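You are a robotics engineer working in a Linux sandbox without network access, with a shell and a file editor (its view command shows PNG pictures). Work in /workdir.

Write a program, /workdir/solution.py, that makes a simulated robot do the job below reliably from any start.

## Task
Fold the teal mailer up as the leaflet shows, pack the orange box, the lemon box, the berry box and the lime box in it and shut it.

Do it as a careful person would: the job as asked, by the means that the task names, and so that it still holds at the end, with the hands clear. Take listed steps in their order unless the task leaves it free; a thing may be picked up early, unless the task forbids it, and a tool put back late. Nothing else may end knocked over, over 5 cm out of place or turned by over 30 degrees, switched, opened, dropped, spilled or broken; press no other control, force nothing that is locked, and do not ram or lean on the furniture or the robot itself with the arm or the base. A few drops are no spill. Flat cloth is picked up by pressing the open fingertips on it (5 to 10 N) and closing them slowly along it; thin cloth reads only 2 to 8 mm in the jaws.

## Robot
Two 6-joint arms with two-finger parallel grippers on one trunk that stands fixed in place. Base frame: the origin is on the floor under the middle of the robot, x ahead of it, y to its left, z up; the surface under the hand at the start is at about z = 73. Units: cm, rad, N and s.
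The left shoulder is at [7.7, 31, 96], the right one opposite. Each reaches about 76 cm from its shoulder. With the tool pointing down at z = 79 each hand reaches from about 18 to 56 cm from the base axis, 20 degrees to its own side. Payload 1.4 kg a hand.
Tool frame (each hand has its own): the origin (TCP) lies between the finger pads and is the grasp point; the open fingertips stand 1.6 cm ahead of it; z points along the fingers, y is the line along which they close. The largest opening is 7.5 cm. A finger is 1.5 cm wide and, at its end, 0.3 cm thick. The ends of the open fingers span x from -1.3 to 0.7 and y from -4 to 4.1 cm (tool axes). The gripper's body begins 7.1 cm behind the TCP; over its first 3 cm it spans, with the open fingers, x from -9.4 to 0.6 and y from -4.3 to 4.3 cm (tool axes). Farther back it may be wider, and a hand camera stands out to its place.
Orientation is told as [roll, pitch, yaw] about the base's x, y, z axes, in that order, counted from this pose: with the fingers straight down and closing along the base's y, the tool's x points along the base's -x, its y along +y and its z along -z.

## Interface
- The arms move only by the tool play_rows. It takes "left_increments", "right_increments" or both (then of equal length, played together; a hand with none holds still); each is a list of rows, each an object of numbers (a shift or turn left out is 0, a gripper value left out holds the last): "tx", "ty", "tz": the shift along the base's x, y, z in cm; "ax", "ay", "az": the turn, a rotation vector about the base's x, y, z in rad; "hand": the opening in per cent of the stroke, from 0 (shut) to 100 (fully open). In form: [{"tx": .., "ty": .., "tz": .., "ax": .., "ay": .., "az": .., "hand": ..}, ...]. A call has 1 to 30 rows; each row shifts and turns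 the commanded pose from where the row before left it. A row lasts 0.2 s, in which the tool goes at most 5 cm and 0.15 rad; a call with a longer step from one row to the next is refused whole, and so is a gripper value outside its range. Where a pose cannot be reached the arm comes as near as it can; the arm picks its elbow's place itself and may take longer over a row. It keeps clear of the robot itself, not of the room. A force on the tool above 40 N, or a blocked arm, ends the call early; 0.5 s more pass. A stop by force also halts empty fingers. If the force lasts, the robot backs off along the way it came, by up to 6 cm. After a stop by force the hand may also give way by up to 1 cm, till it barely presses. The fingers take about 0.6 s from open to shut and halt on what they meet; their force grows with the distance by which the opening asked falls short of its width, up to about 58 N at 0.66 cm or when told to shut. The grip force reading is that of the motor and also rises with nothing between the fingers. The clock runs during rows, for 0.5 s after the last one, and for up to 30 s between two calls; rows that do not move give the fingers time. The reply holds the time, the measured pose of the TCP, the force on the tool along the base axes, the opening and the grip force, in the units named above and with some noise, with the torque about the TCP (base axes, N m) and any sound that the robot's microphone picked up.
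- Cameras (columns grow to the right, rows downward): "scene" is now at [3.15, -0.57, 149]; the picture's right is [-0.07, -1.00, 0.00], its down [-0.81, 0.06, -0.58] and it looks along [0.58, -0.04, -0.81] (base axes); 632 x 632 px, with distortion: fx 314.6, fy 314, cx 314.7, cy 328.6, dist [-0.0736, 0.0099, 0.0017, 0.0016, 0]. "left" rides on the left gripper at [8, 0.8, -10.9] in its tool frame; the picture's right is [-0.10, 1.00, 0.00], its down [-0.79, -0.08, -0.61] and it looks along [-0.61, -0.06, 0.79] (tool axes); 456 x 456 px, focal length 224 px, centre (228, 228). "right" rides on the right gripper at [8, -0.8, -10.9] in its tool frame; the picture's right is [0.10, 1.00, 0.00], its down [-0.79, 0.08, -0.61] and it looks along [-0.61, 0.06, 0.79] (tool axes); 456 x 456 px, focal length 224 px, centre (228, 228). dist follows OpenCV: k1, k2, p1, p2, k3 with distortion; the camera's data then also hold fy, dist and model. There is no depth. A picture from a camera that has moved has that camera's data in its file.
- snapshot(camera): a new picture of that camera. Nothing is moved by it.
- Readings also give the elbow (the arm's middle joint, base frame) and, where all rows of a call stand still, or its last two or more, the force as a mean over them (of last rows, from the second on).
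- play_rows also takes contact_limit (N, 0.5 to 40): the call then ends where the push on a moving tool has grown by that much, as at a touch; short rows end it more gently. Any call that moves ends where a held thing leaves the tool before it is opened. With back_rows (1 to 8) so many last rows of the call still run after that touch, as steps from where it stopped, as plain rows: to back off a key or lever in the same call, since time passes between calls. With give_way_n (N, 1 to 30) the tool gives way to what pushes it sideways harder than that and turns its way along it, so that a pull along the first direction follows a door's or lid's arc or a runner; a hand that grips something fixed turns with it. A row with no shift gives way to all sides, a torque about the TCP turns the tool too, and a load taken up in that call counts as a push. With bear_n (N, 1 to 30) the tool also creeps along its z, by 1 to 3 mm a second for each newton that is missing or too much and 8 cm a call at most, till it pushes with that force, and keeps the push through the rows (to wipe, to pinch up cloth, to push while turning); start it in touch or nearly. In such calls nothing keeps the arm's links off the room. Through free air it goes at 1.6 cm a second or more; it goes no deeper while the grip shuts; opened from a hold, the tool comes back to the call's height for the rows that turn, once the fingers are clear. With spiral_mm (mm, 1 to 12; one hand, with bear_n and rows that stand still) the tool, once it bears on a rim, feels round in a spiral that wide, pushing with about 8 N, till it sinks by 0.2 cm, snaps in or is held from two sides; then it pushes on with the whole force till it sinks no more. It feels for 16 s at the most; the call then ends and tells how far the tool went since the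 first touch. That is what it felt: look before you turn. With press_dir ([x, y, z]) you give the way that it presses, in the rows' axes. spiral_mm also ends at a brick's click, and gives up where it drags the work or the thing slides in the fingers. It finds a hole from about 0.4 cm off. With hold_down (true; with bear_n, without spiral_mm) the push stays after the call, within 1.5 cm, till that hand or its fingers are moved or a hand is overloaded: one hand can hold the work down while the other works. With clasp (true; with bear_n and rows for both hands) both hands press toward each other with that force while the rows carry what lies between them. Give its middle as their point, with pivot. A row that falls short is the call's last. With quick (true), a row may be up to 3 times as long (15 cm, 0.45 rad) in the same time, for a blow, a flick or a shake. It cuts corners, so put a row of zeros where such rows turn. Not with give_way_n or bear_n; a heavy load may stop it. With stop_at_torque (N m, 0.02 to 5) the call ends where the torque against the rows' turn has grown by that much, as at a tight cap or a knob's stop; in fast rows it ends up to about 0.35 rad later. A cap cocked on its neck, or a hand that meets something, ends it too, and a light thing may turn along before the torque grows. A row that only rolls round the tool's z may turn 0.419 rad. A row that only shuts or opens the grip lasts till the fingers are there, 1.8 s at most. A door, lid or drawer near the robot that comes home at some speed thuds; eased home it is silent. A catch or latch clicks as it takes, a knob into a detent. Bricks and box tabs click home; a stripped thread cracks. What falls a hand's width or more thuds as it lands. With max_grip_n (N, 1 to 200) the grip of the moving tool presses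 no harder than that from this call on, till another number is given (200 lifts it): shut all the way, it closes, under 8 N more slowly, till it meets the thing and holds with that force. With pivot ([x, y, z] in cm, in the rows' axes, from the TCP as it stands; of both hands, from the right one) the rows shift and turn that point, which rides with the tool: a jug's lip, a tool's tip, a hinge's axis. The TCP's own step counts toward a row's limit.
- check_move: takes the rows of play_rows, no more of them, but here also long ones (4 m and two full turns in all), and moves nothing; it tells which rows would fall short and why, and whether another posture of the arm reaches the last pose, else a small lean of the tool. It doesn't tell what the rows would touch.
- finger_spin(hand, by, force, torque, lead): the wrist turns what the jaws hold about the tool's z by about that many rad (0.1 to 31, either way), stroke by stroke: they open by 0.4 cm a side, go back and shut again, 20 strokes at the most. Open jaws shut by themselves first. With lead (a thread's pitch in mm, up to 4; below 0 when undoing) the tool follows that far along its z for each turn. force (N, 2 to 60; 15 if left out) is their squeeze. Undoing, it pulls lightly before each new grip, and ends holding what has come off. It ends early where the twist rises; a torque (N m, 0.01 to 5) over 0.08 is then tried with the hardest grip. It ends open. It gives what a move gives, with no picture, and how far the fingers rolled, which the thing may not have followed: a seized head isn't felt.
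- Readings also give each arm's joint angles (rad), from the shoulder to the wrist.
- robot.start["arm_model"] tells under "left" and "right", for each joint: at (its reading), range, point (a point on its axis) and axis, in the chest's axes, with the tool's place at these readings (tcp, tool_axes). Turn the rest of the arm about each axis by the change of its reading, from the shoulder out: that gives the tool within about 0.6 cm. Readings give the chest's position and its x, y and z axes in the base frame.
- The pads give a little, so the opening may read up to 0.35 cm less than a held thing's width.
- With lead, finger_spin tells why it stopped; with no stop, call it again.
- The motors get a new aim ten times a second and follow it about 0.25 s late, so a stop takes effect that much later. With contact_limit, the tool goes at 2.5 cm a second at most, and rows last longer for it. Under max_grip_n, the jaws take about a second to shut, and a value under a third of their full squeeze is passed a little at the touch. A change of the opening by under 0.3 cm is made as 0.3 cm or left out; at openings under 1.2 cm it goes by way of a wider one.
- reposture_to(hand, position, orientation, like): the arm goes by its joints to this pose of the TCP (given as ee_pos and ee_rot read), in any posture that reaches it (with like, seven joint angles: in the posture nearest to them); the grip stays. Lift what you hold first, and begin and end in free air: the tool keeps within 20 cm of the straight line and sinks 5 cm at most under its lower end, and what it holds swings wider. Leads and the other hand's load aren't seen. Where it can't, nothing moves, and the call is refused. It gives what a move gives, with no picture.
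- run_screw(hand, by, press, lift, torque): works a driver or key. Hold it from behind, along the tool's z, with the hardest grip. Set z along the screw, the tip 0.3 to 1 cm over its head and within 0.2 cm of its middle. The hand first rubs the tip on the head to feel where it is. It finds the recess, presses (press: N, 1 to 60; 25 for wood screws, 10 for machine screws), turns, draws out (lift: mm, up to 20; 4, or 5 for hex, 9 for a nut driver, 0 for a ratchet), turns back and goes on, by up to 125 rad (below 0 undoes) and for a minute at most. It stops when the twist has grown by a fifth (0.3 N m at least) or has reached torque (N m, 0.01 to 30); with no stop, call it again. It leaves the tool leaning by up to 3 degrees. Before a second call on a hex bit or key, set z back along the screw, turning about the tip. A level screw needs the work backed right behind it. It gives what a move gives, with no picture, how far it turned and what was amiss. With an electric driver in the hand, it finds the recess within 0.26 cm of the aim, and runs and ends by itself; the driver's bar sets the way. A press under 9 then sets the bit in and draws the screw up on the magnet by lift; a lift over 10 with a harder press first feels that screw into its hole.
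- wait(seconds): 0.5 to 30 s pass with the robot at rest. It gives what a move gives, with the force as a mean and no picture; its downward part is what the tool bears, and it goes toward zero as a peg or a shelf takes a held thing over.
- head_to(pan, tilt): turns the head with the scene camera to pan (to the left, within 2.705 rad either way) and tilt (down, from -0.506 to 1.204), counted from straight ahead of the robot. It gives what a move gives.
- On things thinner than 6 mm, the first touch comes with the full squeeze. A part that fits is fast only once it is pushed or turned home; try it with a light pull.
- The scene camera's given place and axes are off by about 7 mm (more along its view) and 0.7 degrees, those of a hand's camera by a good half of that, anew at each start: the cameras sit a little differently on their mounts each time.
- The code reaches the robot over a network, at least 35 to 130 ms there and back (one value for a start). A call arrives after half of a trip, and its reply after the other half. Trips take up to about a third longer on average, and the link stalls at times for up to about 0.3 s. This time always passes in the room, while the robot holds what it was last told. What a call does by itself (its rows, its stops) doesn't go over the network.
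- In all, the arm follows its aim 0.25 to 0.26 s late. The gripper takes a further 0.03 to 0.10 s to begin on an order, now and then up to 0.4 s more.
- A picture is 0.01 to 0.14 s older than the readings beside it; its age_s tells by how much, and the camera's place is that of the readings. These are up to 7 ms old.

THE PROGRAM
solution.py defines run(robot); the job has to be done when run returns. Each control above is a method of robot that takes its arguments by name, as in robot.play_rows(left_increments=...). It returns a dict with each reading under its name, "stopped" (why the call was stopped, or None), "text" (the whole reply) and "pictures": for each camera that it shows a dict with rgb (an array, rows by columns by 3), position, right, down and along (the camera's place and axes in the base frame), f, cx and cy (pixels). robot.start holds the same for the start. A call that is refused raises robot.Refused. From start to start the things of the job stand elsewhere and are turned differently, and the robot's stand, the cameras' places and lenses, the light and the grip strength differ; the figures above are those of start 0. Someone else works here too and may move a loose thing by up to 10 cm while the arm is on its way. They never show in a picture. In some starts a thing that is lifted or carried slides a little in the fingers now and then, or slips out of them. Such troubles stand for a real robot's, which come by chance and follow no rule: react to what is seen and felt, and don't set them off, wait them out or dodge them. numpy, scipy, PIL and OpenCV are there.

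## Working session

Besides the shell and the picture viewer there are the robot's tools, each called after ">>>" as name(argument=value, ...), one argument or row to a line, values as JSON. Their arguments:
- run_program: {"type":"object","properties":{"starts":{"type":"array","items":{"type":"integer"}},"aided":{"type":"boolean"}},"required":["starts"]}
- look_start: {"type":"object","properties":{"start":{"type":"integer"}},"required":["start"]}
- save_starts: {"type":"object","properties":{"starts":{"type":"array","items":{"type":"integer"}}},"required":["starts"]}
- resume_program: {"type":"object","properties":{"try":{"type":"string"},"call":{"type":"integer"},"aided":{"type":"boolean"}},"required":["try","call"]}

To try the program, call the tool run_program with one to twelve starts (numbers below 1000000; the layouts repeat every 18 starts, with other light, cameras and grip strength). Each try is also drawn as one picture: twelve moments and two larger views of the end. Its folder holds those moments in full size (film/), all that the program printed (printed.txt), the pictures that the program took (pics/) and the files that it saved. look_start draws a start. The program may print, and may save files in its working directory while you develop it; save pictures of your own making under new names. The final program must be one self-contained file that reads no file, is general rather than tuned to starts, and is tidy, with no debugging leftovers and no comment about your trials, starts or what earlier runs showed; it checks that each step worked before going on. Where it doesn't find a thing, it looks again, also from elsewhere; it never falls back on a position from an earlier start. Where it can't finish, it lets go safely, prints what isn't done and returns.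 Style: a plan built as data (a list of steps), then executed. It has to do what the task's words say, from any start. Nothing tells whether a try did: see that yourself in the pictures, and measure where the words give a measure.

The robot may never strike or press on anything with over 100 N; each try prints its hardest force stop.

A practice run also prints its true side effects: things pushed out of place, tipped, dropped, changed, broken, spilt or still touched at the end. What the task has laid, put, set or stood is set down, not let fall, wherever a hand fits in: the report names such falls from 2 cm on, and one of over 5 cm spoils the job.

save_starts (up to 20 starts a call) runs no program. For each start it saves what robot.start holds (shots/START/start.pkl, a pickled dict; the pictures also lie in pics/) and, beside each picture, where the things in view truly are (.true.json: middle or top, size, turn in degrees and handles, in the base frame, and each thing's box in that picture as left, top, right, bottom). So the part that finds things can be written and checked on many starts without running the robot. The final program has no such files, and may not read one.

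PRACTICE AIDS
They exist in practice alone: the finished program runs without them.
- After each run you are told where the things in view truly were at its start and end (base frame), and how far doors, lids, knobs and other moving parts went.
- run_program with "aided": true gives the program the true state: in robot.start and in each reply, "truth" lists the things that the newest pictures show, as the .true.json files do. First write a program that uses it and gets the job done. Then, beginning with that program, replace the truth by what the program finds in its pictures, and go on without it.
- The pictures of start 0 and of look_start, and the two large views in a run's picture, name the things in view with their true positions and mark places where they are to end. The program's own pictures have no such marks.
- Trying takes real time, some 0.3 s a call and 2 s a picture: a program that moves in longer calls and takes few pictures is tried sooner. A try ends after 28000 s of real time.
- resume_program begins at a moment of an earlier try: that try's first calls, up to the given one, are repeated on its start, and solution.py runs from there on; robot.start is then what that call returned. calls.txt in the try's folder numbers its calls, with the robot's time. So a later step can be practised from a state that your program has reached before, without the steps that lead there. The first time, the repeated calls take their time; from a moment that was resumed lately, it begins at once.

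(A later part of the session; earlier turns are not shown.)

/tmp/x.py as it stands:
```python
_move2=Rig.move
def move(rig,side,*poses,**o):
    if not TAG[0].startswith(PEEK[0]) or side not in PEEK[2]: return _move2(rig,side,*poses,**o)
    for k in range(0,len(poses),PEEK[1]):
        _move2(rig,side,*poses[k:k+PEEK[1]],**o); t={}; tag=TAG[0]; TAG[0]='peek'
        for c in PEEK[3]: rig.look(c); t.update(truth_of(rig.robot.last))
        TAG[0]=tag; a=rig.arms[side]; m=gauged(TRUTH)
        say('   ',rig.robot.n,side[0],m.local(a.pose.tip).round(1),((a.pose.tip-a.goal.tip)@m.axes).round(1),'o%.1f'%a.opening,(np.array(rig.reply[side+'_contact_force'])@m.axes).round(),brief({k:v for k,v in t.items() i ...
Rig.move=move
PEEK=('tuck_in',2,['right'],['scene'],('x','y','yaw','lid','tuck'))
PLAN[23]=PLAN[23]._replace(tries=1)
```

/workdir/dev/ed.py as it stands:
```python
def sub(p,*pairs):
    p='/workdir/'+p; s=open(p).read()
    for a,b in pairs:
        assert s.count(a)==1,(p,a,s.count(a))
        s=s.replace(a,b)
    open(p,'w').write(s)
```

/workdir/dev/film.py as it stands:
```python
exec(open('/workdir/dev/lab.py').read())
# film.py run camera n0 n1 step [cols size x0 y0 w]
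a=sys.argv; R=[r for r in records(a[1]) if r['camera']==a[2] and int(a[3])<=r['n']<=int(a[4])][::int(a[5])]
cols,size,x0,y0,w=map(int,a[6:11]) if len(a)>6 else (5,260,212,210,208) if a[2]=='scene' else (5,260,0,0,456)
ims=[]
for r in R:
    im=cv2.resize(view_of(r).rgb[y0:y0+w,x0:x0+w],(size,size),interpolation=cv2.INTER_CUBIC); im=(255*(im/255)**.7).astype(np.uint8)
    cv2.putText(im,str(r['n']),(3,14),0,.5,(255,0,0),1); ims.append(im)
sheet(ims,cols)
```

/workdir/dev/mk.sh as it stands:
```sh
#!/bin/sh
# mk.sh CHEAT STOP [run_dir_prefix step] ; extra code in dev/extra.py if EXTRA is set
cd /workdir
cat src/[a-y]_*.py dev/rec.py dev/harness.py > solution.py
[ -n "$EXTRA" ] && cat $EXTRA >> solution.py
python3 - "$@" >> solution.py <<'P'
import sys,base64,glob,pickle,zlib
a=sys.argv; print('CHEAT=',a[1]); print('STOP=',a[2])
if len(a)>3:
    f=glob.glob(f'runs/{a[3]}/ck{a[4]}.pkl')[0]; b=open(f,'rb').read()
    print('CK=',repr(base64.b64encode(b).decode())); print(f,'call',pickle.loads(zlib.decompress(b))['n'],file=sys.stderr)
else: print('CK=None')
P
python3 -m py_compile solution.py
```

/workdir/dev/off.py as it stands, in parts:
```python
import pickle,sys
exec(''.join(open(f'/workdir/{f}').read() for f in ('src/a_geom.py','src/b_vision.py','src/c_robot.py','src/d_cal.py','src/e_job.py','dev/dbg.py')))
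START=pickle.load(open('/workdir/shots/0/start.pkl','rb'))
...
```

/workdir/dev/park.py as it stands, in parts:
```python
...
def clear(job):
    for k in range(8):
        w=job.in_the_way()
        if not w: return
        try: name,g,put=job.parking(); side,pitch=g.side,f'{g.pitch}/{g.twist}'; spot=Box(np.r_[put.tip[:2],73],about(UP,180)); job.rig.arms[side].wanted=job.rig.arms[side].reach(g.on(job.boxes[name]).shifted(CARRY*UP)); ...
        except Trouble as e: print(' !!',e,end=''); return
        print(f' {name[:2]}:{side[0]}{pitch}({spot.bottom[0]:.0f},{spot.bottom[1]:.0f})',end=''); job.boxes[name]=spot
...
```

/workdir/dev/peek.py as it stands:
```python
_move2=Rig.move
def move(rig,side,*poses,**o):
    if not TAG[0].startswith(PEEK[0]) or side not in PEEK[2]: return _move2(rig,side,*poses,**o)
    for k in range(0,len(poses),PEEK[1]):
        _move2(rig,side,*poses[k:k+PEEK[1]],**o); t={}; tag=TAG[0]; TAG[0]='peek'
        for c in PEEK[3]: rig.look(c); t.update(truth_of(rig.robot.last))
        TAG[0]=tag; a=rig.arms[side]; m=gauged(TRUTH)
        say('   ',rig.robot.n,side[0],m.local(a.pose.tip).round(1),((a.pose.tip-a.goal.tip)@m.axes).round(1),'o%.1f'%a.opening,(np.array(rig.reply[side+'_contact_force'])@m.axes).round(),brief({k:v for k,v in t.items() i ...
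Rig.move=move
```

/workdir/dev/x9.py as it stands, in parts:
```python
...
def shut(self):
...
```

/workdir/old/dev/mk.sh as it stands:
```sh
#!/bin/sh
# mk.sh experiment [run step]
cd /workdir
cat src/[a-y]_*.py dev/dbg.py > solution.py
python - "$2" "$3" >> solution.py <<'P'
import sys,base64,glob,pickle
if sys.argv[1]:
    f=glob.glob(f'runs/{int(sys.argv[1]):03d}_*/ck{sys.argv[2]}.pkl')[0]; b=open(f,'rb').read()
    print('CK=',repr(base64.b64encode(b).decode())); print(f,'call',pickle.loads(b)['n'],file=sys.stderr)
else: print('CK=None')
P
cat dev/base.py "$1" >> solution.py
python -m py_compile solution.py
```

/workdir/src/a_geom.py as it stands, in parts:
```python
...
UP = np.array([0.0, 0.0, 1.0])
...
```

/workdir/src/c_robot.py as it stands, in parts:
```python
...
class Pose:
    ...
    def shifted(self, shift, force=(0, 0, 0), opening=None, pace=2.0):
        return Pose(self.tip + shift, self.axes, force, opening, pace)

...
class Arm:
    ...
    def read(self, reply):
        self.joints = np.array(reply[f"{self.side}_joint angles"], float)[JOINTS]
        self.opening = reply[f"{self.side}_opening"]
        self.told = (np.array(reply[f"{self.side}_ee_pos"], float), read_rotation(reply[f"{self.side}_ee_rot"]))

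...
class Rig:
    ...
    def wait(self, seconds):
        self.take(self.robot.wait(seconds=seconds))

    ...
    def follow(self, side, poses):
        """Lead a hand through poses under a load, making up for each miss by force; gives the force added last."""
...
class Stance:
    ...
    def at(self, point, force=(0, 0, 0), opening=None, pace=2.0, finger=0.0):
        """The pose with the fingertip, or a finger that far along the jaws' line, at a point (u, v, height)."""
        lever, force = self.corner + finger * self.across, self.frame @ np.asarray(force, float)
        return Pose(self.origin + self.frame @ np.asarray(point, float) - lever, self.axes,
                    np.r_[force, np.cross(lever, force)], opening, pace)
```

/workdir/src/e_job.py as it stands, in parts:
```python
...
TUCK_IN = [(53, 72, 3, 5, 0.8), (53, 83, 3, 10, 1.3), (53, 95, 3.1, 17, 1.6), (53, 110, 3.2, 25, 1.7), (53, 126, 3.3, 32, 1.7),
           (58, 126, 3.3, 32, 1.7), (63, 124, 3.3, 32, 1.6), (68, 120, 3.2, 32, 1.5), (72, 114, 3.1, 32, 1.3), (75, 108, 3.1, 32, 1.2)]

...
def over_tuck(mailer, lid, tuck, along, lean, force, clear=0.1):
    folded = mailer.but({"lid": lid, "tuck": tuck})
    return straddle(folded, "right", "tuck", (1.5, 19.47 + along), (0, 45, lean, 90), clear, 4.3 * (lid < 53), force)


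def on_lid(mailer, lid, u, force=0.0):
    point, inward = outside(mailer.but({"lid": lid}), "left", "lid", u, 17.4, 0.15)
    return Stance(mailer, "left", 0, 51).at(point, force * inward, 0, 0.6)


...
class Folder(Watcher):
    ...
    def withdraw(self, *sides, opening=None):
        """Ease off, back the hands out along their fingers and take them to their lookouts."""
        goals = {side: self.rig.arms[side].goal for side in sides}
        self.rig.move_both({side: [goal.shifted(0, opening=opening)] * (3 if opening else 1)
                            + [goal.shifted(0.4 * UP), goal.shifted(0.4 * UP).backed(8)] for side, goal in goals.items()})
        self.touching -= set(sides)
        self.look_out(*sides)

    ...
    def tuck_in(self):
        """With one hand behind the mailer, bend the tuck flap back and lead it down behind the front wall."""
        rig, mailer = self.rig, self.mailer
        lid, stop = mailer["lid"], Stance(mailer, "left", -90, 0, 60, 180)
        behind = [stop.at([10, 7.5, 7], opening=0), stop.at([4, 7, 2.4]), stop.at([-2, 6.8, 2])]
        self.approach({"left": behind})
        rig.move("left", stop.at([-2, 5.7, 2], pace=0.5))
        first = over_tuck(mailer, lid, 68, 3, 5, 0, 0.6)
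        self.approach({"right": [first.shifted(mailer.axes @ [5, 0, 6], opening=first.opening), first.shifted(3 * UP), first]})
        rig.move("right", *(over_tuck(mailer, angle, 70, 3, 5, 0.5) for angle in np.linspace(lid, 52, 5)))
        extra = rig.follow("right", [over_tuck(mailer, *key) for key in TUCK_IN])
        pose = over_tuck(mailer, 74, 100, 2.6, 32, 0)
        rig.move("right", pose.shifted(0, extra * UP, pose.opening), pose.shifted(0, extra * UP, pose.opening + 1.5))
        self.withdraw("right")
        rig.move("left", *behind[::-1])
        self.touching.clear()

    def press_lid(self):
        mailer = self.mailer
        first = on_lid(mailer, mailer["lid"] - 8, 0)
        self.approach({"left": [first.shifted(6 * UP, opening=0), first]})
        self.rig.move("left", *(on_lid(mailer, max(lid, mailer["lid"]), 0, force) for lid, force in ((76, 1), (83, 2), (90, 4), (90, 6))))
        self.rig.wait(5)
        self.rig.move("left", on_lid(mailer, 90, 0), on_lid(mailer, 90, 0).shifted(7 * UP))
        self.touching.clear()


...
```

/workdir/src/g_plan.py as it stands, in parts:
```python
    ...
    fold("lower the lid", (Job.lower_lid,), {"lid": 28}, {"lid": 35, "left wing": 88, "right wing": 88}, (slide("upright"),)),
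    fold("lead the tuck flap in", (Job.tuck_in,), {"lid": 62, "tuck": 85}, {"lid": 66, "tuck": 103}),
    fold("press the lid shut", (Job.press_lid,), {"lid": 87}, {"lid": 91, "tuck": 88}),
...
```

```bash
cd /workdir && python3 - <<'P'
exec(open('dev/ed.py').read())
sub('src/e_job.py',
("""(58, 126, 3.3, 32, 1.7), (63, 124, 3.3, 32, 1.6), (68, 120, 3.2, 32, 1.5), (72, 114, 3.1, 32, 1.3), (75, 108, 3.1, 32, 1.2)]""",
 """(58, 126, 3.3, 32, 1.7), (63, 124, 3.2, 32, 1.6), (68, 120, 2.9, 32, 1.5), (73, 114, 2.5, 32, 1.3)]"""),
("""        pose = over_tuck(mailer, 74, 100, 2.6, 32, 0)
        rig.move("right", pose.shifted(0, extra * UP, pose.opening), pose.shifted(0, extra * UP, pose.opening + 1.5))
        self.withdraw("right")
        rig.move("left", *behind[::-1])
        self.touching.clear()
""","""        taking = on_lid(mailer, 66, 4.5)
        rig.move("left", behind[-1], stop.at([0, 7.2, 6]), taking.shifted(4 * UP), taking, on_lid(mailer, 74, 4.5, 1.5))
        pose = over_tuck(mailer, 72, 103, 2.2, 32, 0)
        rig.move("right", pose.shifted(0, opening=pose.opening + 0.5))
        self.withdraw("right")
        self.press_on(74, 4.5)

    def press_on(self, lid, u):
        \"\"\"Go on pressing the lid till it is shut.\"\"\"
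        mailer = self.mailer
        self.rig.move("left", *(on_lid(mailer, max(angle, lid), u, force) for angle, force in ((76, 1.5), (83, 2), (90, 4), (90, 6))))
        self.rig.wait(5)
        self.rig.move("left", on_lid(mailer, 90, u), on_lid(mailer, 90, u).shifted(7 * UP))
        self.touching.clear()
"""),
("""        self.rig.move("left", *(on_lid(mailer, max(lid, mailer["lid"]), 0, force) for lid, force in ((76, 1), (83, 2), (90, 4), (90, 6))))
        self.rig.wait(5)
        self.rig.move("left", on_lid(mailer, 90, 0), on_lid(mailer, 90, 0).shifted(7 * UP))
        self.touching.clear()
""","""        self.press_on(mailer["lid"], 0)
"""),
("extra = rig.follow(","rig.follow("),
)
sub('src/g_plan.py',('{"lid": 62, "tuck": 85}, {"lid": 66, "tuck": 103})','{"lid": 70, "tuck": 75}, {"lid": 91, "tuck": 88})'))
P
(cat dev/peek.py; echo "PEEK=('tuck_in',1,['left','right'],['scene'],('x','y','yaw','lid','tuck'))"; echo "PLAN[23]=PLAN[23]._replace(tries=1)") > /tmp/x.py
EXTRA=/tmp/x.py sh dev/mk.sh 0 25 113_start6 23
```

```text
runs/113_start6/ck23.pkl call 809
```

>>> resume_program(
  try="113_start6",
  call=808,
  aided=true,
)

```text
start 6: the program ran to its end; ended at 1410 s after 73 calls; force stops 0; side effects: none; picture: runs/116_start6/film.png
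truly, at the start (base frame, cm): teal mailer middle [33.7, -12.1, 73.1], turned -125.0 degrees; orange box middle [38.4, 22.9, 73.9], turned 16.0 degrees; teal mailer inside top [34.0, -12.3, 73.2], turned -125.0 degrees; lemon box middle [35.7, -34.9, 73.9], turned 110.0 degrees; berry box middle [59.0, 20.3, 73.9], turned 101.0 degrees; lime box middle [51.1, -29.2, 74.1], turned 41.0 degrees; teal mailer right back ear middle [33.8, -24.6, 73.1], turned to 0.0 degrees (shut 90.0, open 0.0); teal mailer right outer wall middle [27.5, -21.0, 73.1], turned to 0.0 degrees (shut 90.0, open 0.0); teal mailer right wall top middle [25.9, -23.2, 73.1], turned to -0.0 degrees (shut 90.0, open 0.0); teal mailer right inner wall middle [24.4, -25.4, 73.1], turned to -0.0 degrees (shut 90.0, open 0.0); teal mailer back wall middle [39.7, -16.4, 73.1], turned to -0.0 degrees (shut 90.0, open 0.0); teal mailer right lid wing middle [40.5, -28.2, 73.1], turned to 0.0 degrees (shut 90.0, open 0.0); teal mailer left front ear middle [33.6, 0.3, 73.1], turned to -0.0 degrees (shut 90.0, open 0.0); teal mailer right front ear middle [21.9, -16.3, 73.1], turned to 0.0 degrees (shut 90.0, open 0.0); teal mailer lid middle [45.7, -20.5, 73.1], turned to -0.0 degrees (shut 90.0, open 0.0); teal mailer front wall middle [27.6, -7.9, 73.1], turned to 0.0 degrees (shut 90.0, open 0.0)
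truly, at the end (base frame, cm): cracked liner middle [39.5, -49.0, 81.7], turned 90.0 degrees; flask cup middle [37.5, -65.0, 89.6], turned -90.0 degrees; mill crank middle [39.0, 50.3, 76.1], turned -90.0 degrees; domed thumb nut middle [45.0, 47.0, 75.0], turned 90.0 degrees; ring burr middle [33.5, 58.5, 74.3], turned -120.0 degrees; flask casing middle [37.5, -65.0, 80.5], turned -90.0 degrees; parts board middle [45.0, 50.0, 74.1], turned -90.0 degrees; mill spindle middle [51.0, 53.5, 80.0], turned 90.0 degrees; setting wheel middle [45.0, 53.3, 74.4], turned 90.0 degrees; cone burr middle [51.0, 47.0, 75.1], turned 90.0 degrees; teal mailer left wall top middle [43.6, 7.8, 78.1], turned to 91.8 degrees (shut 90.0, open 0.0); mill body middle [47.0, 70.0, 76.5], turned -90.0 degrees; teal mailer right wall top middle [45.2, -8.2, 78.1], turned to 86.4 degrees (shut 90.0, open 0.0); teal mailer left outer wall middle [43.5, 8.1, 75.6], turned to 89.5 degrees (shut 90.0, open 0.0); teal mailer left inner wall middle [43.6, 7.6, 75.7], turned to 87.3 degrees (shut 90.0, open 0.0); teal mailer left lid wing middle [43.6, 7.1, 76.1], turned to 93.2 degrees (shut 90.0, open 0.0)
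truly, parts that move: teal mailer right back ear turns from 90 (shut) to 0 (open) degrees: 0 at the start, 0 to 0 on the way, 0 at the end; teal mailer right outer wall turns from 90 (shut) to 0 (open) degrees: 0 at the start, 0 to 89.5 on the way, 89.5 at the end; teal mailer right wall top turns from 90 (shut) to 0 (open) degrees: -0 at the start, -0 to 86.5 on the way, 86.4 at the end; teal mailer right inner wall turns from 90 (shut) to 0 (open) degrees: -0 at the start, -0 to 92.7 on the way, 92.7 at the end; teal mailer back wall turns from 90 (shut) to 0 (open) degrees: -0 at the start, -0 to -0 on the way, -0 at the end; teal mailer right lid wing turns from 90 (shut) to 0 (open) degrees: 0 at the start, 0 to 91.5 on the way, 91.4 at the end; teal mailer left front ear turns from 90 (shut) to 0 (open) degrees: -0 at the start, -0 to -0 on the way, -0 at the end; teal mailer right front ear turns from 90 (shut) to 0 (open) degrees: 0 at the start, 0 to 0 on the way, 0 at the end
DONE 25
c 882 cpu 9 {}
```

```bash
cd /workdir && cat runs/116_start6/log.txt | cut -c1-200; python3 dev/film.py 116_start6 scene 846 890 1 6 230 240 220 170
```

```text
== 23 c810
[c810 t1344] tuck_in
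    818 l [1.9 5.6 1.9] [ 0.  -0.2 -0.1] o0.0 [ 1.  3. -1.] x=44.1 y=-0.2 yaw=-85 lid=30
    824 r [ 1.  -0.7 13.3] [-0.1  0.2 -0. ] o4.5 [-0.  0.  0.] x=44.1 y=-0.2 yaw=-85 tuck=70 lid=30
    826 r [ 1.  -1.4 12.5] [-0.   0.1 -0.1] o4.5 [-0.  3. -1.] x=44.1 y=-0.2 yaw=-85 tuck=75 lid=34
    828 r [ 1.  -2.  11.9] [-0.1  0.1  0.1] o4.5 [-0.  4. -1.] x=44.1 y=-0.2 yaw=-85 tuck=80 lid=34
    830 r [ 0.9 -2.3 11.3] [-0.1  0.3  0.4] o4.5 [-0.  3.  0.] x=44.1 y=-0.2 yaw=-85 tuck=80 lid=38
    832 r [ 0.9 -2.6 10.6] [-0.1  0.5  0.5] o4.5 [-1.  1.  0.] x=44.1 y=-0.2 yaw=-85 tuck=81 lid=43
    834 r [ 0.9 -2.7 10.1] [-0.1  0.3  0.4] o4.5 [ 1. -1.  2.] x=44.1 y=-0.2 yaw=-85 tuck=82 lid=45
    836 r [ 1.  -2.8  9.5] [-0.1 -0.  -0. ] o4.2 [-1.  3.  0.] x=44.1 y=-0.2 yaw=-85 tuck=86 lid=51
    838 r [ 1.  -2.5  9.2] [0.  0.1 0. ] o3.9 [0. 2. 0.] x=44.1 y=-0.2 yaw=-85 tuck=97 lid=52
    840 r [ 1.  -2.3  8.9] [ 0.1  0.1 -0. ] o3.6 [0. 1. 0.] x=44.3 y=-0.2 yaw=-84 tuck=109 lid=53
    842 r [ 1.1 -1.7  8.9] [0.  0.3 0.2] o3.0 [ 1. -1.  2.] x=44.4 y=-0.1 yaw=-85 tuck=126 lid=49
    844 r [ 1.  -1.8  8.5] [-0.1  0.4  0.5] o3.0 [ 1. -0.  3.] x=44.4 y=-0.1 yaw=-85 tuck=128 lid=52
    846 r [ 1.  -2.4  7.4] [-0.1  0.  -0.1] o3.1 [-0. -0.  4.] x=44.4 y=-0.1 yaw=-85 tuck=125 lid=62
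    848 r [ 0.9 -2.5  7. ] [-0.1  0.2  0.1] o3.1 [-0.  1.  2.] x=44.4 y=-0.1 yaw=-85 tuck=123 lid=65
    850 r [ 0.9 -2.8  6.6] [-0.2  0.3  0. ] o3.1 [-1.  2.  1.] x=44.4 y=-0.1 yaw=-85 tuck=122 lid=69
    852 l [2.3 6.7 2.7] [0.2 0.1 0.7] o0.0 [-0. -3.  1.] x=44.4 y=-0.1 yaw=-85 tuck=121 lid=70
    854 l [0.  6.8 6.2] [-0.  -0.2  0.2] o0.0 [ 1.  4. -1.] x=44.4 y=-0.1 yaw=-85 tuck=121 lid=70
    856 l [-4.2 -2.3 12.8] [ 0.  -0.2  0.1] o0.0 [0. 1. 0.] x=44.4 y=-0.1 yaw=-85 tuck=121 lid=70
    858 l [-4.2 -2.5  8.7] [-0.  -0.4 -0. ] o0.0 [-0.  0.  1.] x=44.4 y=-0.1 yaw=-85 tuck=121 lid=70
    860 l [-4.4 -3.   7.5] [-0.1 -0.6 -0.2] o0.0 [-1.  1.  1.] x=44.3 y=-0.2 yaw=-85 tuck=118 lid=73
    862 r [ 0.9 -3.6  6.6] [-0.   0.1 -0.4] o3.4 [-0.  2. -2.] x=44.4 y=-0.2 yaw=-84 tuck=101 lid=74
    866 l [-4.5 -3.1  7.2] [-0.2 -0.6 -0.3] o0.0 [-1.  1.  1.] x=44.4 y=-0.2 yaw=-84 lid=76 tuck=100
    868 l [-4.7 -3.5  5.9] [-0.4 -0.8 -0.7] o0.0 [-1.  1.  2.] x=44.4 y=-0.2 yaw=-84 lid=85 tuck=94
    870 l [-4.8 -3.3  5. ] [-0.4 -0.6 -0.7] o0.0 [-1.  0.  5.] x=44.4 y=-0.2 yaw=-84 lid=91 tuck=88
    872 l [-4.8 -3.3  4.9] [-0.5 -0.6 -0.8] o0.0 [1. 0. 6.] x=44.4 y=-0.2 yaw=-84 lid=91 tuck=88
    875 l [-4.5 -3.3  5.1] [-0.2 -0.6 -0.5] o0.0 [-1. -1.  1.] x=44.4 y=-0.2 yaw=-84 lid=91 tuck=88
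    877 l [-4.2 -2.7 12.8] [0.1 0.  0.2] o0.0 [-1.  0. -1.] x=44.4 y=-0.2 yaw=-84 lid=91 tuck=88
     -> front=90 back=90 lid=93 tuck=89 lfe=90 lbe=90 lo=90 lr=90 li=90 lw=77 rfe=90 rbe=90 ro=90 rr=90 ri=90 rw=79 x=43.9 yaw=-84 ERR lw-16 rw-12
== 24 c881
```

View /tmp/g.png

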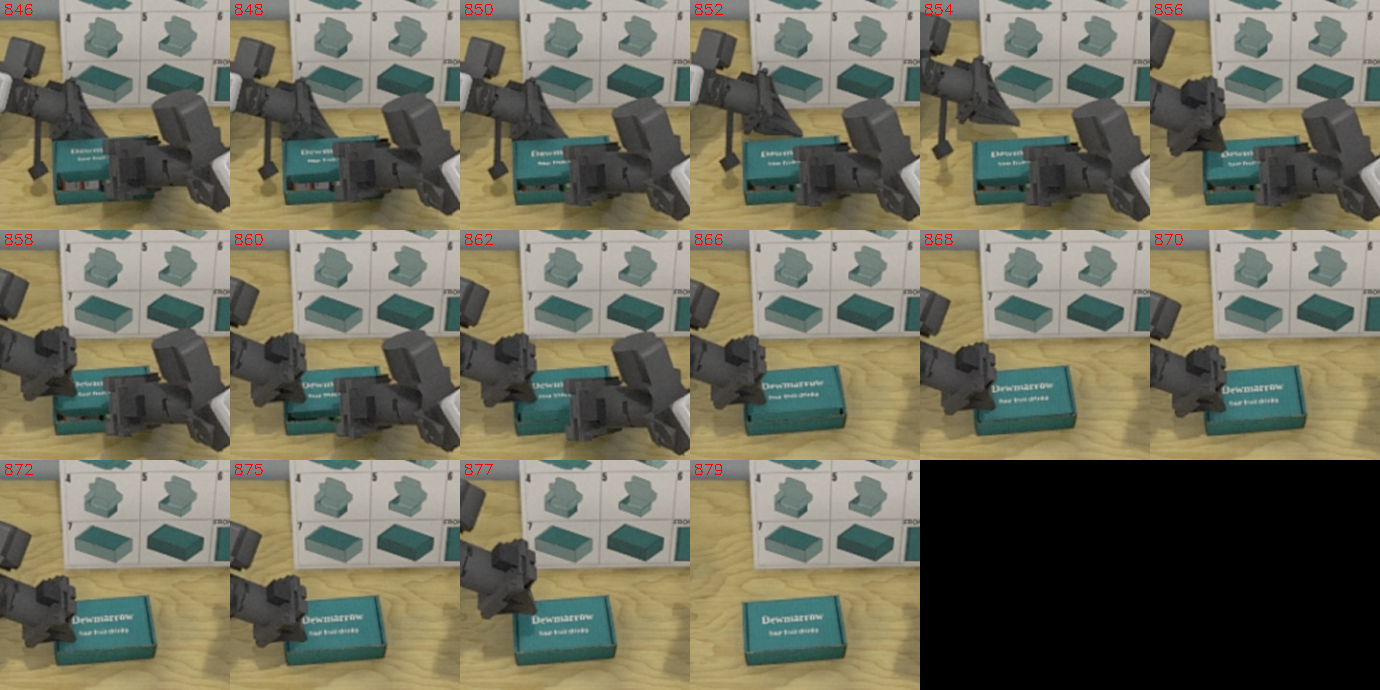

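```bash
cd /workdir && sh dev/mk.sh 0 None
```

```text
(no output)
```

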